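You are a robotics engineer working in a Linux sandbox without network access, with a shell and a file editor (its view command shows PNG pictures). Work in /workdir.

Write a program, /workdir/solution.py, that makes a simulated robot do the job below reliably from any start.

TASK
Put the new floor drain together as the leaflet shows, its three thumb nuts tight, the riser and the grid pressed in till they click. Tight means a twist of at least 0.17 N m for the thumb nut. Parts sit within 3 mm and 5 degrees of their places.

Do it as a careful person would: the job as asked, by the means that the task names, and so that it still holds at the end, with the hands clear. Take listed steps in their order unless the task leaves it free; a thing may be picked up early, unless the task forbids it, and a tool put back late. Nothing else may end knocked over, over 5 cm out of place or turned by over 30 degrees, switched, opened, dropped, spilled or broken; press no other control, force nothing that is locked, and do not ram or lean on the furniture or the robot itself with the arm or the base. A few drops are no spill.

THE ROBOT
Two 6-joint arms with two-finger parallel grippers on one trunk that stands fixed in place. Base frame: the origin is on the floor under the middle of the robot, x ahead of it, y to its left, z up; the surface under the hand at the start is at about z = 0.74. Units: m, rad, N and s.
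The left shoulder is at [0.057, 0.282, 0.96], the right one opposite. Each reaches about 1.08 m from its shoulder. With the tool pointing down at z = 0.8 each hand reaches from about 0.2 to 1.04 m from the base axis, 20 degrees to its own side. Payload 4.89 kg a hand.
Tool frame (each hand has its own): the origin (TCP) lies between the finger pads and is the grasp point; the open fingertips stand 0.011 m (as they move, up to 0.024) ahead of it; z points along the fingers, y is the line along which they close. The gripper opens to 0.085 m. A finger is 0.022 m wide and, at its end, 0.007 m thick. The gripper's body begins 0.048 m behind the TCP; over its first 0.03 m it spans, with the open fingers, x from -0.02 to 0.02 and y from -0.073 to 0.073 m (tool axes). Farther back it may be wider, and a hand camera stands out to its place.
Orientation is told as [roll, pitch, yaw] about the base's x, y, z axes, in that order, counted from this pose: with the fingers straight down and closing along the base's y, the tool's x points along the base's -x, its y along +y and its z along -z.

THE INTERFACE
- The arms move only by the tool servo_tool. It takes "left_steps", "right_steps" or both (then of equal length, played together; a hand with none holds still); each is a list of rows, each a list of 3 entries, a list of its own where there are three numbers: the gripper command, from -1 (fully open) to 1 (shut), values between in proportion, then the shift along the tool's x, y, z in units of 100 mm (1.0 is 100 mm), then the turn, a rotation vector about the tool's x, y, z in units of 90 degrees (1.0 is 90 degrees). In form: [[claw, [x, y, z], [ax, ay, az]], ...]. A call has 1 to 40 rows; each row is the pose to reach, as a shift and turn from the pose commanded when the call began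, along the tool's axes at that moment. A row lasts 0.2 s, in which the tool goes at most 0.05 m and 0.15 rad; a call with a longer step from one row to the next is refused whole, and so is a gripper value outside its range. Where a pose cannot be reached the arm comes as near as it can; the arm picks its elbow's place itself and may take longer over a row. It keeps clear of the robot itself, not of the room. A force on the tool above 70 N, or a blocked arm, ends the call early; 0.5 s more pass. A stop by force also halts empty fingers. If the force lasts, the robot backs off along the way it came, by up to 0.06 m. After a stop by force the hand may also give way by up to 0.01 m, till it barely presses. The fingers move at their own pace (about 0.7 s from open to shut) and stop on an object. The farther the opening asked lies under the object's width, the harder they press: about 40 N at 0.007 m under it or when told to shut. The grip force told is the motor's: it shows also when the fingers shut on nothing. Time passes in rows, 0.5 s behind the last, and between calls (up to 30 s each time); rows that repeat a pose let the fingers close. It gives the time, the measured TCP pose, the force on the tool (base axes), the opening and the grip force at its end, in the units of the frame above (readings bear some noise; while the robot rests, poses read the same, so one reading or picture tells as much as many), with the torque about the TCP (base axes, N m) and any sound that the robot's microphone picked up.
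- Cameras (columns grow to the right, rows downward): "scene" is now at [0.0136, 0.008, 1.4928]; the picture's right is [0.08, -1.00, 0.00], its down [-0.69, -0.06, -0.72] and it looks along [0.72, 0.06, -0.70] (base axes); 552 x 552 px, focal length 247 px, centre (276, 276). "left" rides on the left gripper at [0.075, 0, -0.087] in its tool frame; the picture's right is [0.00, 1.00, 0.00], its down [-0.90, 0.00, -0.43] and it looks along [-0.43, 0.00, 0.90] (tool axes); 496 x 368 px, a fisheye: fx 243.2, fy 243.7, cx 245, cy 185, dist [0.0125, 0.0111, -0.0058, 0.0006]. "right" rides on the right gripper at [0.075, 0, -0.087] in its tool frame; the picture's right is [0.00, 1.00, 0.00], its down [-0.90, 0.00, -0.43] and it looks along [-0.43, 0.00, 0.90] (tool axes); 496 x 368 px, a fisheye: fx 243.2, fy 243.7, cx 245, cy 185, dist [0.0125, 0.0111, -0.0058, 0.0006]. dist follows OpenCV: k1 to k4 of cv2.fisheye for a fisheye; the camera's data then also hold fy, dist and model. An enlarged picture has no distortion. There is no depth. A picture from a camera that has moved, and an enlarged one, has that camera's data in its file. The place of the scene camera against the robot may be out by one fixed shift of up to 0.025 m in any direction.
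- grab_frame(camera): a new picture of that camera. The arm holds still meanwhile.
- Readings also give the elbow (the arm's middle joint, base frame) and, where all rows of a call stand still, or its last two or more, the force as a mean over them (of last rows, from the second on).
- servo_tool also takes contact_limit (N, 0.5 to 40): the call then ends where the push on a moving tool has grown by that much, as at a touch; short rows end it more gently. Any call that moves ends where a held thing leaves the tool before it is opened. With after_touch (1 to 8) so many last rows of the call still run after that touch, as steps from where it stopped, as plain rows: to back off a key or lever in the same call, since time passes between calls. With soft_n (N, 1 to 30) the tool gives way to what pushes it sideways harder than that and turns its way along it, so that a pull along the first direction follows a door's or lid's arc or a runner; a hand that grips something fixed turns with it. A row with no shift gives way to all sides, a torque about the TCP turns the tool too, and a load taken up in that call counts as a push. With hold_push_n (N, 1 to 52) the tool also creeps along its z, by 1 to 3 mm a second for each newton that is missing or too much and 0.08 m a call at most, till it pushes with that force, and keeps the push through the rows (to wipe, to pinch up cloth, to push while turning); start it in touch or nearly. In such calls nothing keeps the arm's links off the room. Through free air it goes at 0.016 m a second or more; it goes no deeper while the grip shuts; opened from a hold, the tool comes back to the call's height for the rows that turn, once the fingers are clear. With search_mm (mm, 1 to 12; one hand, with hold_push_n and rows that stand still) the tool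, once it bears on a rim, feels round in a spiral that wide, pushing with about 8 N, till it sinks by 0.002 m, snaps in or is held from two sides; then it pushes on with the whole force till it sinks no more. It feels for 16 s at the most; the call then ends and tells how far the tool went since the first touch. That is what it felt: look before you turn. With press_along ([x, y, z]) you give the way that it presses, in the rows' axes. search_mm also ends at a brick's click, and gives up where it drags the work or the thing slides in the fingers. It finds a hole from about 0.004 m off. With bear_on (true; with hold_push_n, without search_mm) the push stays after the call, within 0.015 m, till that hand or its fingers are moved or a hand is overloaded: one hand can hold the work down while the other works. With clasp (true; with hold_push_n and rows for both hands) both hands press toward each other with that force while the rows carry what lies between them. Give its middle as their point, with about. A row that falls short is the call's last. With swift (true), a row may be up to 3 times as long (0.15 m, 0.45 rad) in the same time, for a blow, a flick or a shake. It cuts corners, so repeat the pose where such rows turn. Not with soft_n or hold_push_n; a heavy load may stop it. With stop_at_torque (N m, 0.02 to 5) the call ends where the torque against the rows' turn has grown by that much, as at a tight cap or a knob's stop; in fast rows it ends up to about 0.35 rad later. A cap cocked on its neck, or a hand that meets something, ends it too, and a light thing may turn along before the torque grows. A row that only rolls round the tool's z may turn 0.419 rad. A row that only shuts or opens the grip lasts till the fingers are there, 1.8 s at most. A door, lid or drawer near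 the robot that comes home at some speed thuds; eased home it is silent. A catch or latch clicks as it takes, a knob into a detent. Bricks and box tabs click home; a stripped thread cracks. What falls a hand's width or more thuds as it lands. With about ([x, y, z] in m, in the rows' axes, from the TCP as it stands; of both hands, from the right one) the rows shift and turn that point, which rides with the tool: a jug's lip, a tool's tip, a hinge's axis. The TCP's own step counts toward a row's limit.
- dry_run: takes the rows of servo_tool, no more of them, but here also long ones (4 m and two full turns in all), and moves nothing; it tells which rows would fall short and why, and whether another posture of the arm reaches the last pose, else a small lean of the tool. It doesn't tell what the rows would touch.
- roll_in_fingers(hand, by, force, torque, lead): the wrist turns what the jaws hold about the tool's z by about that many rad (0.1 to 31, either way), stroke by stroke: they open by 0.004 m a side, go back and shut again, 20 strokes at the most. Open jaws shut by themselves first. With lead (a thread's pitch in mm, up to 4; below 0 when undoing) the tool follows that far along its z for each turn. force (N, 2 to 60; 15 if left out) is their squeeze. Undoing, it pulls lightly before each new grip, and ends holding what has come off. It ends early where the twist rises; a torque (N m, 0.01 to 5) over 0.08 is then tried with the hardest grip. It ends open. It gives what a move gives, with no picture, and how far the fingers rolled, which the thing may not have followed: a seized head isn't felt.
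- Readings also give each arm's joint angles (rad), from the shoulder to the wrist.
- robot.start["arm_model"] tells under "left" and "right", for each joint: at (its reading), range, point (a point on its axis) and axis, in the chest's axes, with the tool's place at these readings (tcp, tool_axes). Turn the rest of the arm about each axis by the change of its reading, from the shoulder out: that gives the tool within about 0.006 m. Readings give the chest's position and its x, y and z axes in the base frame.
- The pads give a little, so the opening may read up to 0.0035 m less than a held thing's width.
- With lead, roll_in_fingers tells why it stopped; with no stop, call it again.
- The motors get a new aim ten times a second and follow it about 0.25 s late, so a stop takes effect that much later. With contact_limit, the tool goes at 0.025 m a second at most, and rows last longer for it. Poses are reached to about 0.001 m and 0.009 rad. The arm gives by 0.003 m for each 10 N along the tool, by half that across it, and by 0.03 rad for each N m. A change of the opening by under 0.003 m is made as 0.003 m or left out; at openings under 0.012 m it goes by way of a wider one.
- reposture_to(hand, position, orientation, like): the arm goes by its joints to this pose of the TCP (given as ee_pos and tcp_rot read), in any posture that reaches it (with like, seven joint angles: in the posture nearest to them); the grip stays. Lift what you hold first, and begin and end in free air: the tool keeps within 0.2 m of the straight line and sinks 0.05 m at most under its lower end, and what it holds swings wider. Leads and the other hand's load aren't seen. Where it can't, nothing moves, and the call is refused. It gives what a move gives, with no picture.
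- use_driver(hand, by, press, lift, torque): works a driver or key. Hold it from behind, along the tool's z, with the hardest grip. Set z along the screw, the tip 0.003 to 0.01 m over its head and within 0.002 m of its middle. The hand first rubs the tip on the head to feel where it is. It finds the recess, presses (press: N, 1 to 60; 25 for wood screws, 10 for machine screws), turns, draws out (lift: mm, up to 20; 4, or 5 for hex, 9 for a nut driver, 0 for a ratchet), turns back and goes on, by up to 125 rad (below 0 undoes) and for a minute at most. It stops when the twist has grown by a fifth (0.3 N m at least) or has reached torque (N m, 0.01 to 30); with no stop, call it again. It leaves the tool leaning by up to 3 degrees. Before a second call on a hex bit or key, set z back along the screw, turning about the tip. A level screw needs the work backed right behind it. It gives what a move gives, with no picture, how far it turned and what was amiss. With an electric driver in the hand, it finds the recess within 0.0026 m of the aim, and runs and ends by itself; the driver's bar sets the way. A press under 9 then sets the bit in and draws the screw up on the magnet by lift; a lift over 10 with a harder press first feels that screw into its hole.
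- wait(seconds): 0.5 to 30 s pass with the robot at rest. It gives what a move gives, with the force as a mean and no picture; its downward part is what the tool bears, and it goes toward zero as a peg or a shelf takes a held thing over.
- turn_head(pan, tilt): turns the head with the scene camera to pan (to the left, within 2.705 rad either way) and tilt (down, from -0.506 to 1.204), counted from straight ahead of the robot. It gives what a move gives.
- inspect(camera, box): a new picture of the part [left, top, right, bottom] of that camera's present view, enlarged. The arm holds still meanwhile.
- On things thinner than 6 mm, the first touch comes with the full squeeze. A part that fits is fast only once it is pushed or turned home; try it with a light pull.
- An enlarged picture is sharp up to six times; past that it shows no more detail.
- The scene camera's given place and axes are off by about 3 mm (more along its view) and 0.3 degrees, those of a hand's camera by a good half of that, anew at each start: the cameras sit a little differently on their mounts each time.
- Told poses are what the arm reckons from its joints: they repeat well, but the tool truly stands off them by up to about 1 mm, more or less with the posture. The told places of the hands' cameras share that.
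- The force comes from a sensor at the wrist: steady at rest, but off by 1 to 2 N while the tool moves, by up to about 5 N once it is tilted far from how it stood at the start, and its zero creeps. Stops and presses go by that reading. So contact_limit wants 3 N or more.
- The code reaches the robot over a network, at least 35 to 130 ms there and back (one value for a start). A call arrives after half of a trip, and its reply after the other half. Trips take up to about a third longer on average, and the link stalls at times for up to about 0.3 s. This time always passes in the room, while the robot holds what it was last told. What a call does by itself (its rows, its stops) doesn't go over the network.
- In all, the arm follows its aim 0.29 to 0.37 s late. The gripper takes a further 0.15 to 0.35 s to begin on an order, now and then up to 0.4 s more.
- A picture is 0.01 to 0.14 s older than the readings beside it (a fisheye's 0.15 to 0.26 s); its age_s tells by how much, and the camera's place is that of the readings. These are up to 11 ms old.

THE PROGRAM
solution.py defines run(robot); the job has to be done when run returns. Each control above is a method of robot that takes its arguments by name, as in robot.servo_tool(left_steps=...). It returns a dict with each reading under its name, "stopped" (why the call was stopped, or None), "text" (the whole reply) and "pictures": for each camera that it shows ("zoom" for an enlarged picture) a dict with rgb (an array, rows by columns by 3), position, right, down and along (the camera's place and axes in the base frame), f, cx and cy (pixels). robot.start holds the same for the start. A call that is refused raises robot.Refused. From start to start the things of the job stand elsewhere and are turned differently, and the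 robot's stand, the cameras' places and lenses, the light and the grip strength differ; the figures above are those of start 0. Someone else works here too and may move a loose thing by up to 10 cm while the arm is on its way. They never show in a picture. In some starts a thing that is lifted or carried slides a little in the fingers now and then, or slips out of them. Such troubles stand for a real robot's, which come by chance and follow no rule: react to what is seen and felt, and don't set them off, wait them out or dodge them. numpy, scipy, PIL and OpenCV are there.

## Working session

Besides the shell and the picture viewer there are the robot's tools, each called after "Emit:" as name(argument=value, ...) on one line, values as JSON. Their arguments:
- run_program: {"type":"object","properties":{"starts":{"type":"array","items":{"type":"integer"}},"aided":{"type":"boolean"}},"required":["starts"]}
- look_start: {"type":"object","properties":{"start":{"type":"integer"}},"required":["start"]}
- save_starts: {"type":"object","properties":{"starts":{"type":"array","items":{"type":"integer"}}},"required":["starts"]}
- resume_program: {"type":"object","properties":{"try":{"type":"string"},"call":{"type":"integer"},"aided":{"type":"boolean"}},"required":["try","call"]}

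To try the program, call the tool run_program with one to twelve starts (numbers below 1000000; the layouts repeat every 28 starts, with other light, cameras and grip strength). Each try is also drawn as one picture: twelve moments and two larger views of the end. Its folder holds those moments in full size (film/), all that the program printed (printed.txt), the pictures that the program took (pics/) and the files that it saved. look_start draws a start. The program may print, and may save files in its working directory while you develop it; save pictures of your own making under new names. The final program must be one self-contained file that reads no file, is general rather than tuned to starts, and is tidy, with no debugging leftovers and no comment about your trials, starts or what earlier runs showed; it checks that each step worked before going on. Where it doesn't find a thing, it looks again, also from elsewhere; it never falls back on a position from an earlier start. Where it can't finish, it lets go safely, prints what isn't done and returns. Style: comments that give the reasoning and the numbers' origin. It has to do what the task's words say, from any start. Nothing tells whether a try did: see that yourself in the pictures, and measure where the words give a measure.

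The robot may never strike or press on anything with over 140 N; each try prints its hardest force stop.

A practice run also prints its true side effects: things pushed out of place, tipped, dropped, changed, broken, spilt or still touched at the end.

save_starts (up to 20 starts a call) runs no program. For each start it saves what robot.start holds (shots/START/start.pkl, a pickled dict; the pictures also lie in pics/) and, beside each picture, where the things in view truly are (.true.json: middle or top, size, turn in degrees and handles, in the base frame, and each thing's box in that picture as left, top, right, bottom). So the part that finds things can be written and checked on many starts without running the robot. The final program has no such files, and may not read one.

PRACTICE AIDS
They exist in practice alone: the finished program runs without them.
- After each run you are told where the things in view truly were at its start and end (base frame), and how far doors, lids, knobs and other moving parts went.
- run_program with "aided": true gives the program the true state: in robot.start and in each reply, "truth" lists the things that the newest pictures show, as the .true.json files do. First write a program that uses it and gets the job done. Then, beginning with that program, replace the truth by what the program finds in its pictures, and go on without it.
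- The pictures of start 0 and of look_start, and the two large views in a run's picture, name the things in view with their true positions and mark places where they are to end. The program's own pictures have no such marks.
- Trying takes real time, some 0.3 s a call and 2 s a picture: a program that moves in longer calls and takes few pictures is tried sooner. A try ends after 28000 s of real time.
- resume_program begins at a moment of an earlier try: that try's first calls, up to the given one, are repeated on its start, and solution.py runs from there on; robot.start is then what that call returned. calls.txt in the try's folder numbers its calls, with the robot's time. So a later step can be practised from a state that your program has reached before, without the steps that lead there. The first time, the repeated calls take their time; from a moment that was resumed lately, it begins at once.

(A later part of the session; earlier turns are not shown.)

```bash
cd /workdir; cat src/p5_job.py
```

```text
# ---------------------------------------------------------------- The job

class Job:
    def __init__(self, robot):
        self.link = Link(robot)
        self.arms = [Arm(self.link, 'left', 1), Arm(self.link, 'right', -1)]
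        self.leader = self.arms[0]  # the arm that went over the table last
        self.pot = None
        self.leaflet = None
        self.loose = []
        self.rests = []
        self.room = None            # two corners of a box round all that lay on the table: surely table
        self.surveys = 0
        self.searches = 0           # blind searches since one last led to a part
        self.drags = 0
        self.calibrated = False
        self.outlet_known = False
        self.wary = False           # whether something may lie otherwise than is known
        self.fitted = []
        self.lifts = [None] * 3     # for each stud, how far its nut stands above the seat
        self.tight = []
        self.clicked = []
        self.first_sight = None     # where the held nut was seen, in the tool's frame, as it was gripped

    # ---- What stands where

    def seat(self, part, stud=0):
        return self.pot * Pose(part.seat * UP + (STUD_CIRCLE * heading(STUDS[stud]) if part is NUT else 0))

    def studs(self):
        """The studs, and the nuts that are on them, with their poses."""
        seats = [self.seat(NUT, stud) for stud in range(3)]
        return ([(STUD, seat + -NUT.seat * UP) for seat in seats]
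                + [(NUT, seat + lift * UP) for seat, lift in zip(seats, self.lifts) if lift is not None])

    def drain(self):
        """The parts of the drain so far, with their poses."""
        return [*((part, self.seat(part)) for part in (POT, *self.fitted) if part is not NUT),
                (OUTLET, self.pot * OUTLET_PLACE), *self.studs()]

    def lying(self, but=None):
        """The loose parts that no hand holds, with their poses."""
        return [(thing.part, thing.pose) for thing in self.loose if thing not in (but, *(arm.load for arm in self.arms))]

    def rods(self):
        """The leaflet as level rods, 3 cm apart, just behind its front."""
        if self.leaflet is None:
            return []
        return [(ROD, self.leaflet * Pose(point + [0.005, 0, 0], turn(np.array([np.pi / 2, 0, 0]))))
                for point in leaflet_face(0, np.arange(0.02, 0.3, 0.03))]

    def posts(self):
        """All that stands on the table, the leaflet aside."""
        return posts_of([*(self.drain() if self.pot else []), *self.lying(), *self.rests])

    def skyline(self):
        """A height that clears the posts, and after a mishap even a clamp ring that stands on its edge."""
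        return np.max(self.posts()[:, 2], initial=TABLE + (0.15 if self.wary else 0.095))

    @property
    def landmark(self):
        """The part that shows best where the drain stands."""
        return RING if RING in self.fitted else POT

    # ---- Moving about

    def other(self, arm):
        return self.arms[arm is self.arms[0]]

    def nearest_arm(self, place):
        return min(self.arms, key=lambda arm: apart(arm.base, place))

    def above(self, arm, tool, extra=0.0):
        """The pose, raised till hand and load are 1 cm over the skyline."""
        return arm.within_reach(tool + max(self.skyline() + 0.01 + extra - arm.undersides(tool)[:, 2].min(), 0) * UP)

    def travel(self, arm, goal, opening=None, settle=0):
        """Up, then over to the goal or to above it."""
        raised = self.above(arm, arm.tool)
        if raised.p[2] > arm.tool.p[2] + 0.004:
            arm.move(raised)
        if opening is not None:
            arm.aim_fingers(opening)
        arm.move(self.above(arm, goal), settle=settle)

    def carry(self, arm, goal, settle=0):
        """Takes the load to the goal or to above it, low and round things, so that it can't fall far."""
        # The table counts as a wide post, for a load that swings lower on the way than at its ends.
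        posts, steps = np.vstack([self.posts(), [0, 0, TABLE + 0.005, 9]]), np.arange(33)
        tools = arm.between(*(tool + (TABLE + 0.02 - arm.undersides(tool)[:, 2].min()) * UP
                              for tool in (arm.tool, goal)), steps / 32)
        discs = np.array([arm.undersides(tool) for tool in tools])
        way = goal.p - arm.tool.p
        sideways = heading(np.arctan2(way[1], way[0]) + np.pi / 2)

        def plan(corner, detour):
            """The way that bends aside at one step: its cost, its poses and the rise that each stretch needs."""
            shifts = np.interp(steps, (0, corner, 32), (0, detour, 0))[:, None] * sideways
            path = discs + np.pad(shifts, ((0, 0), (0, 1)))[:, None]
            rises = headroom(path, posts)
            rises[-1] = max(rises[-1], goal.p[2] - tools[-1].p[2])
            lengths = apart(path[1:, -1], path[:-1, -1])
            # It isn't worth coming down for less than 5 cm of the way.
            rises = grey_closing(np.maximum(rises[1:], rises[:-1]), 1 + 2 * int(min(0.025 / (lengths.mean() + 1e-6), 31)))
            # A nut that fell into the pot could not be got out again.
            risk = 1 + 25 * rises + 30 * (apart(path[1:, -1], self.pot.p) < 0.055) * (arm.load.part is NUT)
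            bend = tools[corner] + shifts[corner]
            astray = detour and (self.inside(path[corner, -1]) < 0.02 or arm.stretch(bend) > STRETCH)
            return np.inf if astray else lengths @ risk + 0.1 * abs(detour), shifts, rises, corner * bool(detour)

        _, shifts, rises, corner = min((plan(corner, 0.03 * detour) for corner in (8, 16, 24) for detour in range(-7, 8)),
                                       key=lambda route: route[0])
        for _, stretch in groupby(steps[:-1], lambda step: (rises[step] > 0.008, step < corner)):
            stretch = list(stretch)
            for step in (stretch[0], stretch[-1] + 1):
                tool = arm.within_reach(tools[step] + shifts[step] + rises[stretch].max() * UP)
                if step == 32 or np.linalg.norm(tool.p - arm.tool.p) > 0.003:
                    arm.move(tool, settle=settle * (step == 32))

    def inside(self, place):
        """How far a place lies inside the room; less than zero outside it."""
        return min(*(place[:2] - self.room[0]), *(self.room[1] - place[:2]))

    def before_leaflet(self, place):
        """How far a place lies before the leaflet's foot; infinitely far if it lies beside it."""
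        behind, aside, _ = self.leaflet.inward(place) if self.leaflet else (0, 1, 0)
        return -behind if abs(aside) < 0.3 else np.inf

    def park(self, arm):
        if np.linalg.norm(arm.tool.p - arm.home.p) > 0.02:
            self.travel(arm, arm.home, OPEN)

    def engage(self, arm):
        """Gives this arm the table."""
        self.park(self.other(arm))
        self.leader = arm
        return arm

    def hover(self, arm, place, twist=0.0):
        """Takes the empty hand to where its camera looks down on the place from about 25 cm."""
        tool = arm.upright(np.array([*place[:2], TABLE + 0.17]), twist)
        tool, rods = self.above(arm, tool + 0.02 * tool.x, 0.04), tubes_of(self.rods())
        while clearance(arm.balls(tool, OPEN), rods) < 0.015:
            tool += -0.01 * self.leaflet.x
        self.travel(arm, tool, OPEN, settle=1)

    # ---- Looking

    def spot(self, views, part, middle, reach):
        """The places where the part stands upright in whole views, the best fit first."""
        fits = [fit([view], part, place, ON_TABLE, 0.01) for view in views for place in view.find(part, middle, reach)]
        found = []
        for pose, quality in sorted(fits, key=lambda result: -result[1]):
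            printed = self.before_leaflet(pose.p) < 0  # the leaflet has pictures of all the parts
            if quality > GOOD_FIT and not printed and all(apart(pose.p, other.p) > 0.02 for other in found):
                found.append(pose)
        return found

    def survey(self):
        """Finds the drain, and the parts whose places aren't known, from high above; each time from elsewhere."""
        aside = (0.2, 0.14, 0.3)[self.surveys % 3]
        self.surveys += 1
        views = []
        for arm in self.arms:
            self.travel(arm, Pose([0.76, aside * arm.side, 1.18], hand_axes(0)), OPEN, settle=1)
        for arm in self.arms:  # the second picture looks farther ahead, to the leaflet
            views.append(arm.look())
            arm.move(Pose([0.78, aside * arm.side, 1.18], hand_axes(0, np.array([0, -0.22, 0]))), settle=1)
            views.append(arm.look())
        self.leaflet = self.leaflet or find_leaflet(views)
        middle = np.array([0.8, 0, TABLE])
        for pose in self.spot(views, self.landmark, middle + self.landmark.seat * UP, 0.6)[:1]:
            if self.pot is None or apart(pose.p, self.pot.p) > 0.006:
                self.pot = Pose([*pose.p[:2], TABLE], self.pot.R if self.pot else np.eye(3))
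                self.outlet_known = False
        if self.pot is None:
            raise Mishap('the pot is not to be seen')
        block = Part('drain', ((0, 0.05, 0, 0.05), (0, 0.078, 0.05, 0.092 if NUT in self.fitted else 0.06)))
        for view in views:
            view.screens = [(block, self.pot)]
        for part in dict.fromkeys(ORDER):
            if self.missing(part):
                known = [pose for other, pose in self.lying() if other is part]
                poses = self.spot(views, part, middle + REST.height * UP * (part in (SEAL, RING)), 0.6)
                poses = [pose for pose in poses if all(apart(pose.p, other.p) > 0.02 for other in known)]
                self.loose += [Thing(part, pose, self.room is None) for pose in poses[:self.missing(part)]]
        if self.room is None:
            self.rests = [(REST, Pose([*pose.p[:2], TABLE])) for part, pose in self.lying() if part in (SEAL, RING)]
            places = [pose.p[:2] for _, pose in [*self.lying(), (POT, self.pot)]]
            # The table's near edge may be right before the nearest part; its other edges are farther off.
            self.room = np.array([np.min(places, 0) - [0, 0.08], np.max(places, 0) + 0.08])
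        for part in ORDER[len(self.fitted):][:1]:  # the part that is due may have fallen, and lie any way up
            if self.missing(part):
                for view in views:
                    view.screens = [*self.drain(), *self.lying(), *self.rods()]
                places = search(views, part, middle, 0.5)[:2]
                places.insert(1, self.seat(part))  # in the drain it may not show from afar
                self.loose.append(Thing(part, places[self.searches % len(places)], False))
                self.searches += 1

    def missing(self, part):
        return ORDER.count(part) - self.fitted.count(part) - sum(thing.part is part for thing in self.loose)

    def locate(self, thing):
        """Measures a thing that may lie any way up, from three sides; once more if it lay off to one side."""
        part = thing.part
        for _ in range(2):
            middle, views = part.middle(thing.pose), []
            arm = self.engage(self.nearest_arm(middle))
            for twist in (1.7, -1.7, 0):
                self.hover(arm, middle, twist * arm.side)
                views.append(arm.look(part, Pose(middle - part.height / 2 * UP), [*self.drain(), *self.lying(thing)], 0.05))
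            thing.pose, quality = discern(views, part, thing.pose)
            if quality < 0.25 or apart(part.middle(thing.pose), middle) < 0.03:
                break
        # In the riser, the sieve casts its colour on the wall, which blurs its edge.
        if quality < (0.35 if part is SIEVE and apart(thing.pose.p, self.pot.p) < 0.01 else GOOD_FIT):
            self.loose.remove(thing)
            raise Mishap(f'the {part.name} is not where it was last seen')
        thing.pose, thing.sure, self.searches = views[-1].align(part, thing.pose), True, 0

    def sight(self, arm, part, pose, spread, screens):
        """Measures a part that is expected at the pose, or was shifted from there.

        Returns its pose and the enlarged view, or twice None.
        """
        for _ in range(2):
            view = arm.look(part, pose, screens)
            found, quality = fit([view], part, pose, spread, 0.006)
            if quality > GOOD_FIT and apart(found.p, pose.p) < 0.014:
                return found, view
            others = [other for kind, other in screens if kind is part]
            places = [place for place in self.spot([arm.look(screens=screens)], part, pose.p, 0.14)
                      if all(apart(place.p, other.p) > 0.02 for other in others)]
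            if not places:
                break
            pose = Pose(min(places[:1 + 2 * (part is NUT)], key=lambda place: apart(place.p, pose.p)).p, pose.R)
        return None, None

    def sight_drain(self, arm):
        """Measures the drain's place and turn from where the hand is; returns the view."""
        mark = self.landmark
        screens = [(part, pose) for part, pose in self.drain() if part in (RISER, NUT)] + self.lying()
        pose, view = self.sight(arm, mark, self.seat(mark), LEVEL if self.calibrated else ANY_HEIGHT, screens)
        if pose is None:
            raise Mishap('the pot is not where it was')
        view.screens = [screen for screen in view.screens if screen[0] is not NUT or screen not in screens]
        bare = [(stud, 0.074, 0.003, 0.016 if mark is POT else 0.005) for stud, lift in zip(STUDS, self.lifts) if lift is None]
        nuts = [(stud, NUT.seat + lift + NUT.height, NUT.radius, 0) for stud, lift in zip(STUDS, self.lifts) if lift is not None]
        pot = pose + -mark.seat * UP
        moved = apart(pot.p, self.pot.p)
        self.outlet_known &= bool(moved < 0.012)
        turned, strength = view.align_pins(pot, bare + nuts, np.pi / 3 if self.outlet_known else np.pi)
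        if bare and nuts:  # the nuts show from afar, but a bare stud tells the turn more finely
            turned = view.align_pins(turned, bare, 0.06)[0]
        self.pot = Pose(pot.p, turn((turned if strength > 0.6 else pot).yaw * UP))
        if strength <= 0.6 and moved > 0.003:
            self.outlet_known = False
        if arm.load and not self.outlet_known and (strength <= 0.6 or arm.load.part in (NUT, GRID)):
            raise Mishap('the pot has moved, and may have turned')
        return view

    def over_drain(self, arm, twist=0.0):
        """Takes the empty hand over the drain and measures it; returns the view."""
        self.hover(arm, self.pot.p, twist)
        return self.sight_drain(arm)

    def find_outlet(self):
        """The studs give the pot's turn but for a third of the circle; the outlet settles which."""
        def sharpness(pot):
            covering = [(part, pose) for part, pose in self.drain() if part in (POT, RING, RISER)] + self.lying()
            edges = np.concatenate([view.outlet_edges(pot, covering) for view in views])
            return edges.sum() / (len(edges) + 10)
< truncated lines 276-481 >
...""The tool's pose that puts the load on its seat; None if it can't be fitted as it is held."""
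        part = arm.load.part
        if arm.grip is not part.grips[0] or arm.hold.slant > part.lean + 0.06:
            return None
        tools = [self.seat(part, stud).spun(angle) * arm.hold.inverse() for angle in around(part.turns)]
        if part is NUT:
            return best_of(tools, lambda tool: abs(arm.twist(tool) - 2.6))
        tubes = tubes_of([*self.studs(), *self.lying(), *self.rods()])
        return best_of(tools, lambda tool: burden(arm, tool, arm.grip.width + 0.009, tubes))

    def vantage(self, arm, tool):
        """A pose of the hand near the given one from which the drain's rim and studs show past the load."""
        rim = self.pot.outward(0.082 * heading(around(36)) + 0.06 * UP)
        tops = self.pot.outward(STUD_CIRCLE * heading(STUDS) + STUD.height * UP)
        studs = np.vstack([tops + 0.006 * way for way in (*heading(around(4)), -2 * UP)])
        rods, screens = tubes_of(self.rods()), [(part, pose) for part, pose in self.drain() if part is RISER]

        def cost(option):
            load = (option * arm.hold).p
            if clearance(arm.balls(option, OPEN), rods) < 0.005 or (arm.load.part is NUT and apart(load, self.pot.p) < 0.06):
                return np.inf
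            camera = arm.camera(option, screens)
            halo = load + (arm.load.part.radius + 0.005) * heading(around(24))  # the grid doesn't show against the riser
            return (np.linalg.norm(option.p - tool.p) + 0.2 * apart(load, arm.load.pose.p)
                    + sum(covers(*screen, camera.eye, halo).mean() for screen in screens)
                    - 0.5 * min(camera.shows(rim).mean(), 0.9) - 0.3 * camera.shows(studs).mean())

        shifts = np.arange(-0.15, 0.16, 0.03)
        return best_of([arm.within_reach(tool + shift) for shift in product(shifts, shifts, (0, 0.05))], cost) or tool

    def line_up(self, arm, stud):
        """Measures load and drain from one place near the seat, so that the camera's errors cancel.

        Returns the tool's pose for fitting, or None if the load has to be taken anew.
        """
        tool = self.plan_fit(arm, stud)
        if tool:
            self.carry(arm, self.vantage(arm, self.above(arm, tool)), settle=1)
            if self.check_hold(arm):
                self.sight_drain(arm)
                return self.plan_fit(arm, stud)
        return None

    def lower(self, arm, tool):
        """Lowers the load by touch; returns whether it came to rest on its seat."""
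        part = arm.load.part
        self.travel(arm, tool)
        arm.move(tool + (part.entry + 0.006) * UP, settle=3)
        idle = arm.read('wrist_force')[2]
        arm.move(tool + -0.004 * UP, touch=4)
        print('gap', round((arm.tool.p[2] - tool.p[2]) * 1e3, 1))
        return arm.tool.p[2] - tool.p[2] < part.slack and (part is not NUT or self.catch_thread(arm, idle))

    def bring(self, thing, stud=0):
        """Takes the thing to its seat; returns the arm, which still holds it."""
        part, arm = thing.part, None
        for _ in range(6):
            takers = [arm for arm in self.arms if self.can_fit(arm, part, stud)]
            if not takers:
                raise Mishap(f'the seat of the {part.name} is out of reach')
            if not thing.sure:
                self.locate(thing)
            arm = arm or self.pick(thing, takers)
            tool = arm in takers and self.line_up(arm, stud)
            if tool and self.lower(arm, tool):
                return arm
            if not tool or part is NUT:  # other parts are lined up once more as they are held
                self.set_down(arm, takers)
                arm = None
        raise Mishap(f'the {part.name} does not go onto its seat')

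    def is_seated(self, thing):
        """Whether a part that was just measured sits on its seat."""
        part = thing.part
        if apart(thing.pose.p, self.pot.p) > 0.025 or abs(thing.pose.p[2] - TABLE - part.seat) > 0.003 or thing.pose.tilt > 0.07:
            return False
        if part is RING:  # it hides the pot, but can lie level at that height only with the studs through it
            return True
        self.over_drain(self.engage(self.leader))
        return apart(thing.pose.p, self.pot.p) < 0.003

    def fit_part(self, part):
        """Puts cup, seal, ring, riser or sieve in place, unless it is seen to be there."""
        thing = self.find_loose(part)[0]
        for _ in range(4):
            if self.is_seated(thing):
                self.loose.remove(thing)
                self.fitted.append(part)
                return
            self.bring(thing).release()
            thing.pose, thing.sure = self.seat(part), False
            self.locate(thing)
        raise Mishap(f'the {part.name} does not stay on its seat')

    def press(self, arm, part):
        """Pushes down till the part clicks, which takes up to 30 N."""
        for force in (22, 32, 42):
            if self.link.clicks <= len(self.clicked):
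                arm.push_down(force)
        if self.link.clicks <= len(self.clicked):
            raise Mishap(f'the {part.name} does not click in')
        self.clicked.append(part)
        self.link.clicks = len(self.clicked)

    def press_riser(self):
        """The open fingers stand just on the riser's rim, one on each side, so the push is straight."""
        arm = self.engage(self.nearest_arm(self.pot.p))
        self.over_drain(arm)
        tool = arm.upright(self.seat(RISER).p + (RISER.height + fingertip(OPEN)) * UP)
        arm.move(tool + 0.012 * UP)
        arm.move(tool + -0.002 * UP, touch=5)
        self.press(arm, RISER)
        print('riser pressed', round((arm.tool.p[2] - tool.p[2]) * 1e3, 1))

    def fit_grid(self):
        thing = self.find_loose(GRID)[0]
        arm = self.bring(thing)
        self.press(arm, GRID)
        self.loose.remove(thing)
        self.fitted.append(GRID)
        arm.release()

    def find_loose(self, part):
        things = [thing for thing in self.loose if thing.part is part]
        if not things:
            raise Mishap(f'no loose {part.name} is to be seen')
        return things

    # ---- The thumb nuts

    def catch_thread(self, arm, idle):
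        """Turns the nut by one stroke; returns whether a light pull then shows that it holds."""
        arm.roll(arm.twist(arm.tool) + TWIST, 0.018, stop_at_torque=0.06)
        level = arm.tool
        for lift in (0.004, 0.007):
            arm.move(level + lift * UP, settle=3)
            print('pull', round(idle - arm.read('wrist_force')[2], 1))
            if idle - arm.read('wrist_force')[2] > 1.2:  # tipping the pot takes about 2 N
                arm.move(level)
                return True
        return False

    def start_nut(self):
        """Sets a nut on a free stud and gives it two strokes, which leave it 4 mm above its seat."""
        def effort(thing, stud):
            seat = self.seat(NUT, stud).p
            beyond = min(max(apart(arm.base, thing.pose.p), 0.89) + max(apart(arm.base, seat), 0.89) for arm in self.arms)
            return apart(thing.pose.p, seat) + 10 * beyond

        free = [stud for stud in range(3) if self.lifts[stud] is None]
        thing, stud = min(product(self.find_loose(NUT), free), key=lambda pair: effort(*pair))
        arm = self.bring(thing, stud)
        arm.load = None
        self.loose.remove(thing)
        self.fitted.append(NUT)
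        self.lifts[stud] = 0.004
        arm.roll(arm.twist(arm.tool) - TWIST, 0.034)
        arm.roll(2 * TWIST, 0.019, stop_at_torque=0.06)
        arm.set_fingers(0.034)
        self.over_drain(arm)  # the light pot may have swung round the stud

    def plan_steady(self, helper, worker, tool):
        """A pose in which the helper's fingertips bear on the ring, clear of the worker's turning hand."""
        swept = np.vstack([worker.balls(pose, 0.034) for pose in (tool.spun(angle) for angle in around(16))]
                          + [worker.balls(pose, OPEN)
                             for pose in worker.between(worker.home, tool + 0.04 * UP, np.linspace(0, 1, 12))])
        tubes = tubes_of([*self.studs(), *self.lying(), *self.rods()])

        def cost(option):
            balls = helper.balls(option, 0.02)
            gap = np.min(np.linalg.norm(balls[:, None, :3] - swept[:, :3], axis=2) - balls[:, 3:] - swept[:, 3])
            return burden(helper, option, 0.02, tubes) + 0.05 / min(gap, 0.05) if gap > 0.005 else np.inf

        options = []
        for angle, swing, lean in product(around(24), np.linspace(-0.9, 0.9, 7), (0.6, 0.75)):
            # Pressed near its inner edge, over the pot's wall, the drain doesn't tip.
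            contact = self.pot.outward(0.056 * heading(angle) + (RING.seat + RING.height) * UP)
            outward = self.pot.yaw + angle + swing
            axes = hand_axes(outward + np.pi, lean * heading(outward + np.pi / 2))
            options.append(Pose(contact - axes @ [0.011, 0, 0.024], axes))
        return best_of(options, cost)

    def tighten(self, stud):
        """One hand holds the light pot down, which would else spin, while the other tightens the nut."""
        def on_nut(arm, nut):
            return arm.upright(nut.p + (0.006 + fingertip(NUT.grips[0].width)) * UP)

        def nut():
            return self.seat(NUT, stud) + self.lifts[stud] * UP

        planned = self.pot
        for worker in sorted(self.arms, key=lambda arm: arm.side * (self.pot.p[1] - nut().p[1])):
            helper = self.other(worker)
            steady = self.can_fit(worker, NUT, stud) and self.plan_steady(helper, worker, on_nut(worker, nut()))
            if steady:
                break
        else:
            raise Mishap('the pot cannot be steadied')
        expected = nut()
        self.over_drain(self.engage(helper))
        if apart(nut().p, expected.p) > 0.008 or not self.outlet_known:
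            return  # the pot stands otherwise than the plan had it, so the step is planned anew
        steady = self.pot * planned.inverse() * steady
        self.travel(helper, steady, 0.02)
        helper.move(steady + 0.008 * UP)
        helper.move(steady + -0.004 * UP, touch=4)
        if abs(helper.tool.p[2] - steady.p[2]) > 0.005:
            raise Mishap('the fingers did not come to bear on the ring')
        helper.push_down(12, bear_on=True)
        self.leader = worker
        self.travel(worker, on_nut(worker, nut()) + 0.04 * UP, 0.05, settle=1)
        pose, quality = fit([worker.look(NUT, nut())], NUT, nut(), LEVEL, 0.005)
        if quality < GOOD_FIT:
            raise Mishap('the nut is not to be seen on its stud')
        worker.aim_fingers(0.036)
        worker.move(on_nut(worker, pose), touch=5)
        self.lifts[stud] = 0.002
        torque = self.turn_tight(worker)
        worker.set_fingers(0.036)
        if torque < 0.22:
            raise Mishap('a nut does not come tight')
        self.lifts[stud] = 0.0
        self.tight.append(stud)
        worker.move(on_nut(worker, pose) + 0.04 * UP)
        for arm in (worker, helper):
            self.park(arm)

    def turn_tight(self, arm):
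        """Runs the nut down and tightens it; returns the torque at the end.

        The aim is 0.28 N m: well over the 0.17 asked for, and under the 0.36 at which the fingers slip.
        """
        for _ in range(8):
            arm.roll(arm.twist(arm.tool) - TWIST, 0.034)
            zero = arm.read('wrist_torque')[2]
            if arm.roll(2 * TWIST, 0, stop_at_torque=0.13)['stopped']:
                break
        if arm.twist(arm.tool) < -0.5:
            arm.roll(-3, 0.034)
        angle = 0.4
        for _ in range(8):  # the torque grows by about 0.12 N m a radian as the seal is squeezed
            arm.roll(min(angle, arm.twist(arm.tool) + TWIST), 0)
            torque = arm.read('wrist_torque')[2] - zero
            if torque > 0.25:
                break
            angle = np.clip((0.28 - torque) / 0.12, 0.15, 0.6)
        print('torque', round(torque, 2))
        return torque

    # ---- The whole

    def to_do(self):
        """The steps that remain, in their order: what each is called, and how it is done."""
        steps = [(f'fit the {part.name}', lambda part=part: self.fit_part(part))
                 for part in (CUP, SEAL, RING) if part not in self.fitted]
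        steps += [('start a thumb nut', self.start_nut)] * self.lifts.count(None)
        steps += [('tighten a thumb nut', lambda stud=stud: self.tighten(stud)) for stud in range(3) if stud not in self.tight]
        steps += [('fit the riser', lambda: self.fit_part(RISER))] * (RISER not in self.fitted)
        steps += [('press the riser in', self.press_riser)] * (RISER not in self.clicked)
        steps += [('fit the sieve', lambda: self.fit_part(SIEVE))] * (SIEVE not in self.fitted)
        return steps + [('press the grid in', self.fit_grid)] * (GRID not in self.fitted)

    def work(self):
        """Does what remains of the job."""
        self.survey()
        if not self.calibrated:
            self.calibrate()
        for _ in range(40):
            if self.to_do():
                for thing in list(self.loose):
                    if not thing.sure:
                        self.locate(thing)
                self.wary = False
                if self.outlet_known:
                    self.draw_drain_near()
                if self.outlet_known:
                    self.to_do()[0][1]()
                else:
                    self.find_outlet()
        for arm in self.arms:
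            self.park(arm)

    def free_hands(self):
        """Puts down what is held and parks both arms, the one that came last first."""
        for arm in (self.leader, self.other(self.leader)):
            if arm.load in self.loose:
                self.set_down(arm, self.arms)
            elif arm.read('finger_force') > 5:
                arm.load = None
                arm.set_fingers(min(arm.opening + 0.009, OPEN))
            self.park(arm)

    def run(self):
        setbacks = []  # how many steps remained at each mishap
        while setbacks.count(len(self.to_do())) < 10:
            try:
                if setbacks:
                    self.free_hands()
                self.work()
                break
            except Mishap as mishap:
                print(f'Looking afresh: {mishap}.')
                setbacks.append(len(self.to_do()))
                self.wary = True
        if self.to_do():
            self.give_up()
        else:
            print('The drain is put together.')

    def give_up(self):
        try:
            self.free_hands()
        except Mishap:
            for arm in self.arms:
                if arm.load:  # onto whatever is beneath it, gently
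                    arm.move(arm.tool + -0.2 * UP, touch=4)
                    arm.release()
        print('Not done: ' + ', '.join(name for name, _ in self.to_do()) + '.')


def run(robot):
    Job(robot).run()
```

```bash
cd /workdir; sed -n 268,490p src/p5_job.py
```

```text
        return self.sight_drain(arm)

    def find_outlet(self):
        """The studs give the pot's turn but for a third of the circle; the outlet settles which."""
        def sharpness(pot):
            covering = [(part, pose) for part, pose in self.drain() if part in (POT, RING, RISER)] + self.lying()
            edges = np.concatenate([view.outlet_edges(pot, covering) for view in views])
            return edges.sum() / (len(edges) + 10)

        arm = self.engage(self.nearest_arm(self.pot.p))
        views = [self.over_drain(arm, -1.8 * arm.side)]
        self.outlet_known = True  # till the pot is seen to move
        views += [self.over_drain(arm, twist * arm.side) for twist in (0, 1.8)]
        self.pot = max((self.pot.spun(angle) for angle in around(3)), key=sharpness)

    def calibrate(self):
        """Finds how far each camera sits off its told place: that error turns with the hand, the pot doesn't."""
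        for arm in self.arms:
            self.engage(arm)
            turns, places = [], []
            for twist in (1.8, 0, -1.8):
                view = self.over_drain(arm, twist * arm.side)
                turns.append(arm.tool.R)
                places.append(fit([view], POT, self.pot, ANY_HEIGHT, 0.002)[0].p - TABLE * UP)
            system = np.vstack([np.hstack([-R, np.eye(3)[:, :2]]) for R in turns])
            solution = np.linalg.lstsq(system, np.concatenate(places), rcond=None)[0]
            if np.abs(system @ solution - np.concatenate(places)).max() > 0.0015:
                raise Mishap('the pot moved while it was measured')
            arm.offset = arm.offset + solution[:3]
            self.pot = Pose([*solution[3:], TABLE], self.pot.R)
        self.calibrated = True

    # ---- Picking up and putting down

    def plan_grip(self, thing, takers, obstacles):
        """The arm, the grip, the tool's pose and the fingers' opening for taking the thing.

        Best is a hold with which one of the takers can fit it at once; next, one in which it can be
        stood upright on the table to be taken again. What has failed before is shunned.
        """
        part, tubes = thing.part, tubes_of(obstacles)
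        own, rests = tubes_of([(part, thing.pose)]), [tubes_of([rest]) for rest in self.rests]
        # The shallow grip that fits seal or ring would pinch off one that lies aslant and can give way.
        grips = part.grips[1:] if part in (SEAL, RING) and thing.pose.tilt > 0.25 else part.grips

        def cost(option):
            arm, grip, tool, opening, lean = option
            total = burden(arm, tool, opening, tubes, 2.6 * (part is NUT))  # a nut needs the wrist wound back
            if total == np.inf:
                return total
            balls = arm.balls(tool, opening)
            swept = np.vstack([balls - [*(back * tool.z), 0] for back in (0, 0.015, 0.03)])
            if clearance(swept, own) < 0.0005 or clearance(swept, tubes) < 0 or arm.stretch(tool + -0.03 * tool.z) > STRETCH:
                return np.inf
            direct = arm in takers and grip is part.grips[0] and lean <= part.lean
            stands = np.min(thing.pose.inward(balls[16:-3, :3])[:, 2] - balls[16:-3, 3]) > 0.002 and lean < MOST_SLANT
            likeness = sum(np.exp(-np.sum((tool.p - miss.p) ** 2) / 0.03 ** 2 - np.sum((tool.R - miss.R) ** 2))
                           for miss in thing.misses)
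            return (total + 2 * apart(arm.base, tool.p) + 4 * min(lean, 1.6) ** 2 + 8 * max(lean - 1.6, 0)
                    + 5 * (not direct) + 4 * (not stands) + 8 * likeness
                    + 6 * sum(clearance(balls, rest) < 0.003 for rest in rests))

        for play in (0.016, 0.008):  # how much wider than the thing the fingers open; less in a tight place
            best = best_of([(arm, grip, tool, grip.width + play, lean) for grip in grips
                            for tool, lean in ways_to_hold(part, thing.pose, grip) for arm in self.arms], cost)
            if best:
                return best[:4]
        thing.sure = False
        raise Mishap(f'there is no way to take hold of the {part.name}')

    def pick(self, thing, takers):
        """Takes the thing and returns the arm that holds it."""
        part = thing.part
        for _ in range(4):
            others = [*self.drain(), *self.lying(thing)]
            arm, grip, tool, opening = self.plan_grip(thing, takers, others + self.rods())
            thing.misses.append(tool)
            self.travel(self.engage(arm), tool + -0.03 * tool.z, OPEN, settle=1)
            expected = thing.pose
            # What lies aslant or in the drain has just been measured, and better than one view can.
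            if expected.tilt < 0.02 and apart(expected.p, self.pot.p) > 0.05:
                pose, view = self.sight(arm, part, expected, ANY_HEIGHT if part in (SEAL, RING) else LEVEL, others)
                if pose is None:
                    thing.sure = False
                    raise Mishap(f'the {part.name} is not where it was')
                thing.pose = view.align(part, pose)
            if apart(expected.p, thing.pose.p) < 0.012:
                self.grasp(arm, thing, grip, tool + (thing.pose.p - expected.p), opening)
                thing.misses.clear()
                return arm
            thing.misses.pop()
        raise Mishap(f'the {part.name} does not stay put')

    def grasp(self, arm, thing, grip, tool, opening):
        """Goes in along the fingers and shuts them on the thing."""
        thing.sure = False
        arm.aim_fingers(opening)
        arm.move(arm.within_reach(tool + -0.03 * tool.z), settle=1)
        arm.move(tool, touch=5)
        if np.linalg.norm(arm.tool.p - tool.p) > 0.002:
            raise Mishap(f'the fingers met something on their way to the {thing.part.name}')
        arm.set_fingers(0)
        if not max(grip.width - 0.004, 0.0006) < arm.opening < grip.width + 0.005:
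            raise Mishap(f'the fingers missed the {thing.part.name}')
        # The fingers centre the thing along y; along x and z it stays where it was.
        hold = tool.inverse() * thing.pose + arm.tool.inward(tool.p) * [1, 0, 1]
        if grip.cant:  # they also square its faces up, turning it about the pinch
            pinch = Pose((fingertip(grip.width) - grip.sink) * UP)
            hold = pinch * Pose((0, 0, 0), turn(np.cross(hold.z, [0, np.sign(hold.z[1]), 0]))) * pinch.inverse() * hold
        arm.load, arm.grip, arm.hold = thing, grip, hold
        thing.pose, thing.sure = arm.tool * hold, True
        if thing.part is NUT:
            self.first_sight = self.sight_load(arm, ON_TABLE)[0]

    def sight_load(self, arm, spread):
        """The load's pose in the tool's frame as the camera sees it, and the quality of that fit."""
        part, pose = arm.load.part, arm.load.pose
        view = arm.look(part, pose)
        pose, quality = fit([view], part, pose, spread, 0.005)
        return arm.tool.inverse() * (view.align_holes(pose) if part is RING else pose), quality

    def check_hold(self, arm):
        """Measures how the load sits in the fingers; returns whether it can be fitted like that."""
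        part = arm.load.part
        if part is NUT:
            # The fingers hide much of a nut, which biases its fit; the change since the grip is free of that.
            hold, quality = self.sight_load(arm, ON_TABLE)
            print('slide', (hold.p - self.first_sight.p) * 1e3, round(quality, 2))
            return np.linalg.norm(hold.p - self.first_sight.p) < 0.0012
        hold, quality = self.sight_load(arm, IN_HAND)
        if quality > 0.4:
            arm.hold, arm.load.pose = hold, arm.tool * hold
        return quality > 0.4

    def free_spots(self, arm, takers):
        """Places on the table for the arm's load that one of the takers reaches; near and roomy ones first."""
        posts, radius, spots = self.posts(), arm.load.part.radius, []
        for x, y in product(np.arange(0.5, 1.0, 0.015), np.arange(-0.55, 0.55, 0.015)):
            place = np.array([x, y, TABLE])
            gap = np.min(apart(posts, place) - posts[:, 3]) - radius
            # An upright hand reaches 0.918 m from its base; 0.87 leaves room for a grip on the far side.
            reached = min(apart(taker.base, place) for taker in takers) < 0.87 and apart(arm.base, place) < 0.918
            gap = min(gap, self.inside(place), self.before_leaflet(place) - radius)
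            if gap > 0.003 and reached:
                spots.append((apart(place, arm.load.pose.p) - 6 * min(gap, 0.06), place))
        return [place for _, place in sorted(spots, key=itemgetter(0))[:200:5]]

    def plan_rest(self, arm, takers):
        """The tool's pose that sets the load on a free spot, as upright as the hand can hold it."""
        part, lean = arm.load.part, arm.hold.inverse().lean
        tubes = tubes_of([*self.drain(), *self.lying(), *self.rods(), *self.rests])
        for share, place in product(np.linspace(0, 1, 16), self.free_spots(arm, takers)):
            pose = Pose((0, 0, 0), turn(-share * lean))
            pose += -np.array([*part.middle(pose)[:2], bounds(part, pose)[4]])
            tool = best_of([Pose(place, turn(angle * UP)) * pose * arm.hold.inverse() for angle in around(24)],
                           lambda tool: burden(arm, tool, arm.grip.width + 0.01, tubes))
            if tool:
                return tool
        return None

    def set_down(self, arm, takers):
        """Puts the load down where one of the takers can get it, failing that where any hand can."""
        thing, tool = arm.load, self.plan_rest(arm, takers) or self.plan_rest(arm, self.arms)
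        if tool is None:
            raise Mishap(f'there is no free spot for the {thing.part.name}')
        self.carry(arm, tool)
        arm.move(tool + -0.004 * UP, touch=4)
        arm.release()
        planned = tool * arm.hold
        thing.sure = planned.tilt < 0.01 and arm.hold.slant < 0.3
        if planned.tilt < 0.01:
            thing.pose = Pose(planned.p)
        arm.move(arm.within_reach(arm.tool + -0.03 * arm.tool.z))

    def draw_drain_near(self):
        """Slides the drain, no farther than needed, to where both hands reach its middle and one each stud."""
        studs = np.array([self.seat(NUT, stud).p for stud in range(3)])

        def shortfall(shift):
            return (sum(max(apart(arm.base, self.pot.p + shift) - 0.895, 0) for arm in self.arms)
                    + sum(max(min(apart(arm.base, stud) for arm in self.arms) - 0.895, 0) for stud in studs + shift))

        def cost(shift):
            path = body + np.linspace(0.1, 1, 10)[:, None, None] * [*shift, 0]
            gap = np.min(apart(path[..., None, :], posts) - path[..., 3:] - posts[:, 3], initial=1.0)
            return np.inf if gap < 0.006 else np.linalg.norm(shift) + 8 * shortfall(shift) + 2 * max(0.025 - gap, 0)

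        if shortfall(0) < 0.008 or self.drags == 4:
            return
        posts, body = posts_of(self.lying() + self.rests), posts_of([(POT, self.pot), (OUTLET, self.pot * OUTLET_PLACE)])
        shift = best_of([np.array([x, y, 0]) for x, y in product(np.arange(-0.15, 0.151, 0.005), repeat=2)], cost)
        if shift is None or shortfall(shift) > shortfall(0) - 0.005:
            return
        self.drags += 1
        self.over_drain(self.engage(self.nearest_arm(self.pot.p)))
        handle = Thing(*((RISER, self.seat(RISER)) if RISER in self.fitted else (POT, self.pot)))
        passed = [(part, pose + -share * shift) for part, pose in self.lying() + self.rods() for share in (0, 0.5, 1)]
        arm, grip, tool, opening = self.plan_grip(handle, self.arms, passed + self.studs())
        self.travel(self.engage(arm), tool + -0.03 * tool.z)
        self.grasp(arm, handle, grip, tool, opening)
        arm.move(tool + shift + 0.001 * UP, pace=0.008)
        self.pot += shift
        arm.release()
        self.over_drain(arm)

    # ---- Fitting the parts

    def can_fit(self, arm, part, stud=0):
        """Whether the hand, upright, reaches the part's seat."""
        return any(arm.stretch(tool + 0.03 * UP) < STRETCH
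                   for tool, _ in ways_to_hold(part, self.seat(part, stud), part.grips[0], [0]))

    def plan_fit(self, arm, stud):
        """The tool's pose that puts the load on its seat; None if it can't be fitted as it is held."""
        part = arm.load.part
        if arm.grip is not part.grips[0] or arm.hold.slant > part.lean + 0.06:
            return None
        tools = [self.seat(part, stud).spun(angle) * arm.hold.inverse() for angle in around(part.turns)]
        if part is NUT:
            return best_of(tools, lambda tool: abs(arm.twist(tool) - 2.6))
        tubes = tubes_of([*self.studs(), *self.lying(), *self.rods()])
        return best_of(tools, lambda tool: burden(arm, tool, arm.grip.width + 0.009, tubes))
```

```bash
cd /workdir; cat dev/debug.py; cat dev/loc.py; cat sm lg build.sh; ls runs | tail -30
```

```text
# ---------------- development only ----------------
import pickle as _pk, sys as _sys, traceback as _tb, json as _js, time as _tm
np.set_printoptions(precision=1, suppress=True, linewidth=220)
_log = open('log.txt', 'w'); _L = [None]; _n = [0]
_print = print
def _say(*a):
    _print(*a, file=_log, flush=True)
def print(*a):
    t = _L[0].readings['time_s'] if _L[0] else 0
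    _say('##', t, *a)
    if str(a[0]).startswith(('Not','The')): _print(t, *a)
_call = Link.__call__
def _who(depth=2):
    who = _sys._getframe(depth); names = []
    while who and len(names) < 3:
        if who.f_code.co_name not in ('play', 'run', '_w', '<lambda>', '<module>', 'move', 'look', '<listcomp>'): names.append(who.f_code.co_name)
        who = who.f_back
    return '<'.join(names)
def _logged(self, control, **kw):
    _L[0] = self; _n[0] += 1
    r = _call(self, control, **kw)
    if control == 'servo_tool':
        h = 'left' if 'left_steps' in kw else 'right'
        o = {k: v for k, v in kw.items() if 'steps' not in k and k != 'press_along'}
        _say(f"{_n[0]} t={r['time_s']} {h[0]} {_who()} p={r[h+'_ee_pos']} r={np.round(r[h+'_tcp_rot'],2).tolist()} F={r[h+'_wrist_force']} Mz={r[h+'_wrist_torque'][2]} w={r[h+'_width']} g={r[h+'_finger_force']}", o or '', 'STOP ' + r['stopped'][:150] if r['stopped'] else '', 'HEARD ' + str(r['heard']) if r.get('heard') else '')
    else:
        _say(f"{_n[0]} {control} {kw.get('camera')} {_who()}")
    return r
Link.__call__ = _logged
def _truth(part, pose, far=40):
    best = ''
    for t in (_L[0].readings.get('truth') or []):
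        if part.name.split()[-1] == t['name'].split()[-1]:
            c = np.array(t['centre'])
            if part.name == 'pot': c = c - 0.011 * heading(np.radians(t['yaw'] + 90))
            e = (part.middle(pose) - c) * 1e3 + (8 * UP if part.name == 'pot' else 0)
            if np.linalg.norm(e) < far: far = np.linalg.norm(e); best = f"err {e} tilt {t['tilt']} yaw {t['yaw']}"
    return best
def _draw(view, part, pose, text):
    im = np.clip(255 * (view.lens['rgb'] / 255.) ** 0.7, 0, 255).astype(np.uint8)
    P = outline(part, pose, view.eye)[0]
    if len(P):
        for u, v, s in zip(*view.pixels(P), view.shows(P)):
            if abs(u) < 2000 and abs(v) < 2000: cv2.circle(im, (int(u), int(v)), 1, (255, 0, 0) if s else (0, 0, 255), -1)
    cv2.putText(im, text, (4, 20), 0, 0.7, (255, 255, 0), 2)
    return im[..., ::-1]
_fit = fit
def fit(views, part, pose, spread, search=0.008):
    out, q = _fit(views, part, pose, spread, search)
    if len(views) == 1 and views[0].lens.get('model') != 'fisheye':
        _say(f"   fit {part.name} q={q:.2f} p={np.round(out.p,4).tolist()} moved(tool)={(out.p-pose.p)@views[0].tool.R*1e3} tilt={np.degrees(out.tilt):.1f} {_truth(part, out)}")
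        cv2.imwrite(f'fit_{_n[0]:03d}.jpg', _draw(views[0], part, out, f"{_n[0]} {part.name} {q:.2f}"))
    return out, q
def _pack(views):
    return [dict(lens={**v.lens, 'rgb': cv2.imencode('.png', v.lens['rgb'])[1]}, eye=v.eye, tool=(v.tool.p, v.tool.R), opening=v.opening, white=v.white,
                 screens=[(a.name, b.p, b.R) for a, b in v.screens]) for v in views]
_vinit = View.__init__
def _keepwhite(self, picture, white, *a): _vinit(self, picture, white, *a); self.white = white
View.__init__ = _keepwhite
_discern = discern
def discern(views, part, pose, *a):
    t0 = _tm.process_time(); out, q = _discern(views, part, pose, *a)
    print(f"discern {_n[0]} {part.name} q={q:.2f} mid={np.round(part.middle(out),4).tolist()} tilt={np.degrees(out.tilt):.1f} {_truth(part, out, 900)} cpu={_tm.process_time()-t0:.1f}")
    _pk.dump(dict(views=_pack(views), part=part.name, pose=(pose.p, pose.R), truth=_L[0].readings.get('truth')), open(f'loc_{_n[0]:03d}.pkl', 'wb'))
    cv2.imwrite(f'loc_{_n[0]:03d}.jpg', np.hstack([cv2.resize(_draw(v, part, out, f"{_n[0]} {part.name} {q:.2f}"), (400, 400)) for v in views]))
    return out, q
_search = search
def search(views, part, middle, reach):
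    out = _search(views, part, middle, reach)
    if reach > 0.3:
        print(f"search {_n[0]} {part.name}", out and (np.round(part.middle(out[0]), 3).tolist(), _truth(part, out[0], 900)))
        _pk.dump(dict(views=_pack(views), part=part.name, truth=_L[0].readings.get('truth')), open(f'srch_{_n[0]:03d}.pkl', 'wb'))
    return out
_bars = View.align_bars
def _logbars(self, pose):
    out = _bars(self, pose); print(f"bars {np.degrees(out.yaw) % 90:.1f}", _truth(GRID, out)); return out
View.align_bars = _logbars
_pins = View.align_pins
def _logpins(self, pose, *a):
    out, k = _pins(self, pose, *a); _say(f"   pins yaw={np.degrees(out.yaw):.1f} turned={np.degrees(wrap(out.yaw-pose.yaw)):.1f} k={k:.2f}"); return out, k
View.align_pins = _logpins
def _trace(name):
    f = getattr(Job, name)
    def _w(self, *a, **k):
        if name in ('fit_part', 'start_nut', 'tighten', 'free_hands', 'press_riser', 'fit_grid'): _save(self)
        if name == 'survey' and _skip: return _skip.pop()
        if name != 'plan_grip': print('>>', _n[0], name, *[getattr(x, 'name', getattr(getattr(x, 'part', None), 'name', x)) for x in a if not isinstance(x, (list, Pose))])
        r = f(self, *a, **k)
        if name == 'survey': _say('pot', self.pot and np.round(self.pot.p, 3).tolist(), [(t.part.name, np.round(t.pose.p, 3).tolist()) for t in self.loose], self.leaflet and np.round(self.leaflet.p, 2).tolist())
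        if name == 'find_outlet': print(f'outlet {np.degrees(self.pot.yaw):.0f}', _truth(POT, self.pot).split('yaw')[-1])
        if name == 'calibrate': print('offsets', [a.offset * 1e3 for a in self.arms], np.degrees(self.pot.yaw))
        if name == 'plan_grip': _say('   plan', r[0].name, a[0].part.grips.index(r[1]), f"slant {r[2].slant:.2f} lean {(r[2].inverse() * a[0].pose).slant:.2f} twist {r[0].twist(r[2]):.2f}")
        return r
    setattr(Job, name, _w)
for _name in 'survey calibrate find_outlet fit_part start_nut tighten set_down pick free_hands press_riser fit_grid plan_grip'.split(): _trace(_name)
_skip = []
_PARTS = {p.name: p for p in (POT, REST, *ORDER)}
def _enc(o):
    if isinstance(o, Pose): return {'P': [o.p.tolist(), o.R.tolist()]}
    if isinstance(o, Part): return {'part': o.name}
    if isinstance(o, Thing): return {'T': [o.part, o.pose, o.sure, o.misses]}
    if isinstance(o, np.ndarray): return {'A': o.tolist(), 'd': str(o.dtype)}
    if isinstance(o, np.generic): return o.item()
def _dec(d):
    if 'P' in d: return Pose(d['P'][0], np.array(d['P'][1]))
    if 'part' in d: return _PARTS[d['part']]
    if 'T' in d: return Thing(*d['T'])
    if 'A' in d: return np.array(d['A'], d['d'])
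    return d
def _save(job):
    if any(a.load for a in job.arms): return
    st = {k: v for k, v in vars(job).items() if k not in ('link', 'arms', 'leader')}
    st['arms'] = [{k: getattr(a, k) for k in ('claw', 'offset', 'white')} for a in job.arms]
    st['time'] = job.link.readings['time_s']; st['n'] = _n[0]; st['leader'] = job.arms.index(job.leader); st['clicks'] = job.link.clicks
    _js.dump(st, open(f'state_{_n[0]:03d}.json', 'w'), default=_enc)
_init = Job.__init__
def _resumed(self, robot):
    _t0 = robot.start['time_s']
    if _STATE:
        robot.start['pictures'] = {h: robot.grab_frame(camera=h)['pictures'][h] for h in ('left', 'right')}
        robot.start.update({k: v for k, v in robot.wait(seconds=0.5).items() if k != 'pictures'})
    _init(self, robot)
    _rng[0] = np.random.default_rng(_CFG.get('seed'))
    if _STATE:
        st = min(_js.loads(_STATE, object_hook=_dec), key=lambda s: abs(s.get('time', 0) - _t0)); st.pop('time', 0)
        for a, d in zip(self.arms, st.pop('arms')): vars(a).update(d)
        _n[0] = st.pop('n') + 3; self.link.clicks = st.pop('clicks')
        st['leader'] = self.arms[st.get('leader', 0)]; vars(self).update(st)
        if self.wary: self.free_hands()
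        else: _skip.append(None)
Job.__init__ = _resumed
# rehearsed drops: the fingers open once per part, low over the table or near the drain
_rng = [None]; _dropped = []
_carry = Job.carry
def _dropcarry(self, arm, goal, settle=0):
    part = arm.load.part; rng = _rng[0]
    if settle and part.name in _CFG.get('drop', '') and _dropped.count(part) < (3 if part is NUT else _CFG.get('times', 1)) and (_CFG.get('again') or _dropped[-1:] != [arm.load]):
        _dropped.extend([part, arm.load])
        if rng.random() < _CFG.get('low', 0.3):
            arm.move(arm.tool + 0.02 * UP); where = 'low'
        else:
            _carry(self, arm, goal, settle)
            seat = self.plan_fit(arm, self._stud); share = rng.uniform(-0.6, 1)
            top = self.above(arm, seat); way = top.p - arm.tool.p; way[2] = 0
            if np.linalg.norm(way) < 0.02: way = 0.04 * unit((top * arm.hold).p * [1, 1, 0] - self.pot.p * [1, 1, 0] + 1e-6) * -1
            arm.move(arm.within_reach(top + (share - 1) * way)); where = f'near {apart(arm.load.pose.p, self.pot.p):.3f}'
        print('REHEARSED DROP', part.name, where)
        arm.set_fingers(arm.grip.width + 0.005); arm.move(self.above(arm, arm.tool + 0.03 * UP)); arm.load and None
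        arm.set_fingers(0)
    return _carry(self, arm, goal, settle)
Job.carry = _dropcarry
_lineup = Job.line_up
def _lu(self, arm, stud): self._stud = stud; return _lineup(self, arm, stud)
Job.line_up = _lu
_todo = Job.to_do
def _until(self):
    steps = _todo(self)
    if _CFG.get('until') and not any(_CFG['until'] in name for name, _ in steps): return []
    return steps
Job.to_do = _until
_run = run
def run(robot):
    try: _run(robot)
    except Exception:
        _say(_tb.format_exc()); _print(_tb.format_exc()[-200:])
# offline check of discern on saved views:  python dev/loc.py [-v] glob...
import sys, glob, pickle, time, os
os.environ['OMP_NUM_THREADS']='1'; os.environ['OPENBLAS_NUM_THREADS']='1'
exec(''.join(open(f).read() for f in sorted(glob.glob('/workdir/src/p[1-9]*.py'))))
cv2.setNumThreads(1)
np.set_printoptions(precision=1, suppress=True, linewidth=200)
PARTS={p.name:p for p in (POT,STUD,OUTLET,REST,ROD,*ORDER)}
def load(f):
    d=pickle.load(open(f,'rb')); views=[]
    for v in d['views']:
        lens={**v['lens'],'rgb':cv2.imdecode(v['lens']['rgb'],1)}
        tool=Pose(*v['tool']); off=(v['eye']-lens['position'])@tool.R
        views.append(View(lens,v['white'],off,tool,v['opening'],[(PARTS[n],Pose(p,R)) for n,p,R in v['screens']]))
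    return d,views,PARTS[d['part']]
def truth(d,part,pose):
    ts=[t for t in d['truth'] if t['name'].split()[-1]==part.name.split()[-1]]
    return min(ts,key=lambda t:np.linalg.norm(t['centre']-part.middle(pose))) if ts else None
def draw(view, part, pose, text):
    im = np.clip(255 * (view.lens['rgb'] / 255.) ** 0.7, 0, 255).astype(np.uint8)
    P = outline(part, pose, view.eye)[0]
    if len(P):
        for u, v, s in zip(*view.pixels(P), view.shows(P)):
            if abs(u) < 2000 and abs(v) < 2000: cv2.circle(im, (int(u), int(v)), 1, (255, 0, 0) if s else (0, 0, 255), -1)
    cv2.putText(im, text, (4, 20), 0, 0.7, (255, 255, 0), 2)
    return im[..., ::-1]
def one(f):
    d,views,part=load(f); t0=time.process_time()
    pose,q=discern(views,part,Pose(*d['pose']))
    t=truth(d,part,pose); name=f.replace('/workdir/','').replace('runs/','').replace('start','').replace('/loc_',':')[:-4]
    cv2.imwrite('/tmp/loc/'+name.replace(':','_')+'.jpg',np.hstack([cv2.resize(draw(v,part,pose,f'{name} {q:.2f}'),(400,400)) for v in views]))
    if t is None: return False, f'{name} {part.name} q={q:.2f} no truth'
    e=(part.middle(pose)-t['centre'])*1e3; dt=np.degrees(pose.tilt)-t['tilt']
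    if part in (SEAL,RING): dt=np.degrees(pose.tilt)-min(t['tilt'],180-t['tilt'])
    ok=np.linalg.norm(e)<2.8 and abs(dt)<6 and q>GOOD_FIT
    return ok, f"{name} {part.name.split()[-1]} q={q:.2f} e={e} tilt {np.degrees(pose.tilt):.0f}/{t['tilt']} z={t['centre'][2]} {time.process_time()-t0:.0f}s"
if __name__=='__main__':
    from multiprocessing import Pool
    os.makedirs('/tmp/loc',exist_ok=True)
    a=[x for x in sys.argv[1:] if x!='-v']; only=os.environ.get('P')
    fs=sorted(f for g in a for f in glob.glob(f'/workdir/runs/{g}/loc_*.pkl'))
    if only: fs=[f for f in fs if pickle.load(open(f,'rb'))['part'].split()[-1] in only]
    res=Pool(os.cpu_count()).map(one,fs,1)
    for ok,s in res:
        if not ok or '-v' in sys.argv: print('ok ' if ok else 'BAD',s)
    print(sum(ok for ok,_ in res),'of',len(res))
#!/bin/bash
# sm run : the ## lines, short
grep -h "^##\|plan \|Traceback\|Error" /workdir/runs/$1*/log.txt | grep -v "${X:->>\|offsets\|slipped out}" | sed -e 's/^## //; s/  */ /g; s/\[ /[/g; s/thumb //; s/trap //; s/clamp //; s/Looking afresh/LA/; s/ yaw [-0-9.]*//; s/ cpu=.*//; s/REHEARSED //; s/discern /d/; s/mid=//; s/, /,/g; s/plan \([lr]\)[a-z]* \([0-9]\) slant \(...\). lean \(...\). twist.*/plan \1\2 \3\/\4/; s/^\([0-9]*\)\.[0-9] /\1 /; s/\(0\.[0-9][0-9][0-9]\)[0-9]/\1/g; s/Not done.*/Not done/' | cut -c1-${W:-110} | awk '{ if ($0 ~ /^ plan/ || $2 ~ /gap|slide|pull|torque/) printf " %s", $0; else printf "\n%s", $0 } END {print ""}'
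#!/bin/bash
# lg run from to
sed -n "$2,$3p" /workdir/runs/$1*/log.txt | grep -v "inspect\|File \|~~~\|grab_fr" | sed -e 's/stopped in row \([0-9]*\) ([a-z ]*): //; s/the force on the tool changed[^H]*/touch /; s/-0\.0\([],]\)/0\1/g; s/\([[ ]\)0\.0\([],]\)/\10\2/g; s/, /,/g; s/contact_limit/cl/; s/ t=[0-9.]*//; s/<work.*run_code//; s/  */ /g' | cut -c1-${W:-200}
#!/bin/bash
# build.sh [dev [state.json ...]]   env CFG = python dict
cd /workdir; cat src/p[1-9]*.py > solution.py
if [ "$1" = dev ]; then shift
  if [ -n "$1" ]; then python - "$@" >> solution.py <<'P'
import sys
print("_STATE = '''[" + ','.join(open(f).read() for f in sys.argv[1:]) + "]'''")
P
  else echo "_STATE = None" >> solution.py; fi
  echo "_CFG = dict(${CFG})" >> solution.py
  cat dev/debug.py >> solution.py
fi
python -c "import ast;ast.parse(open('solution.py').read())" && wc -l solution.py
025_start10
025_start12
025_start13
025_start2
025_start7
025_start8
026_start28
026_start29
026_start30
026_start31
026_start32
026_start33
026_start34
026_start35
026_start36
026_start37
026_start39
026_start40
027_start35
028_start31
029_start56
029_start57
029_start58
029_start59
029_start60
029_start61
029_start62
029_start64
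029_start66
029_start69
```

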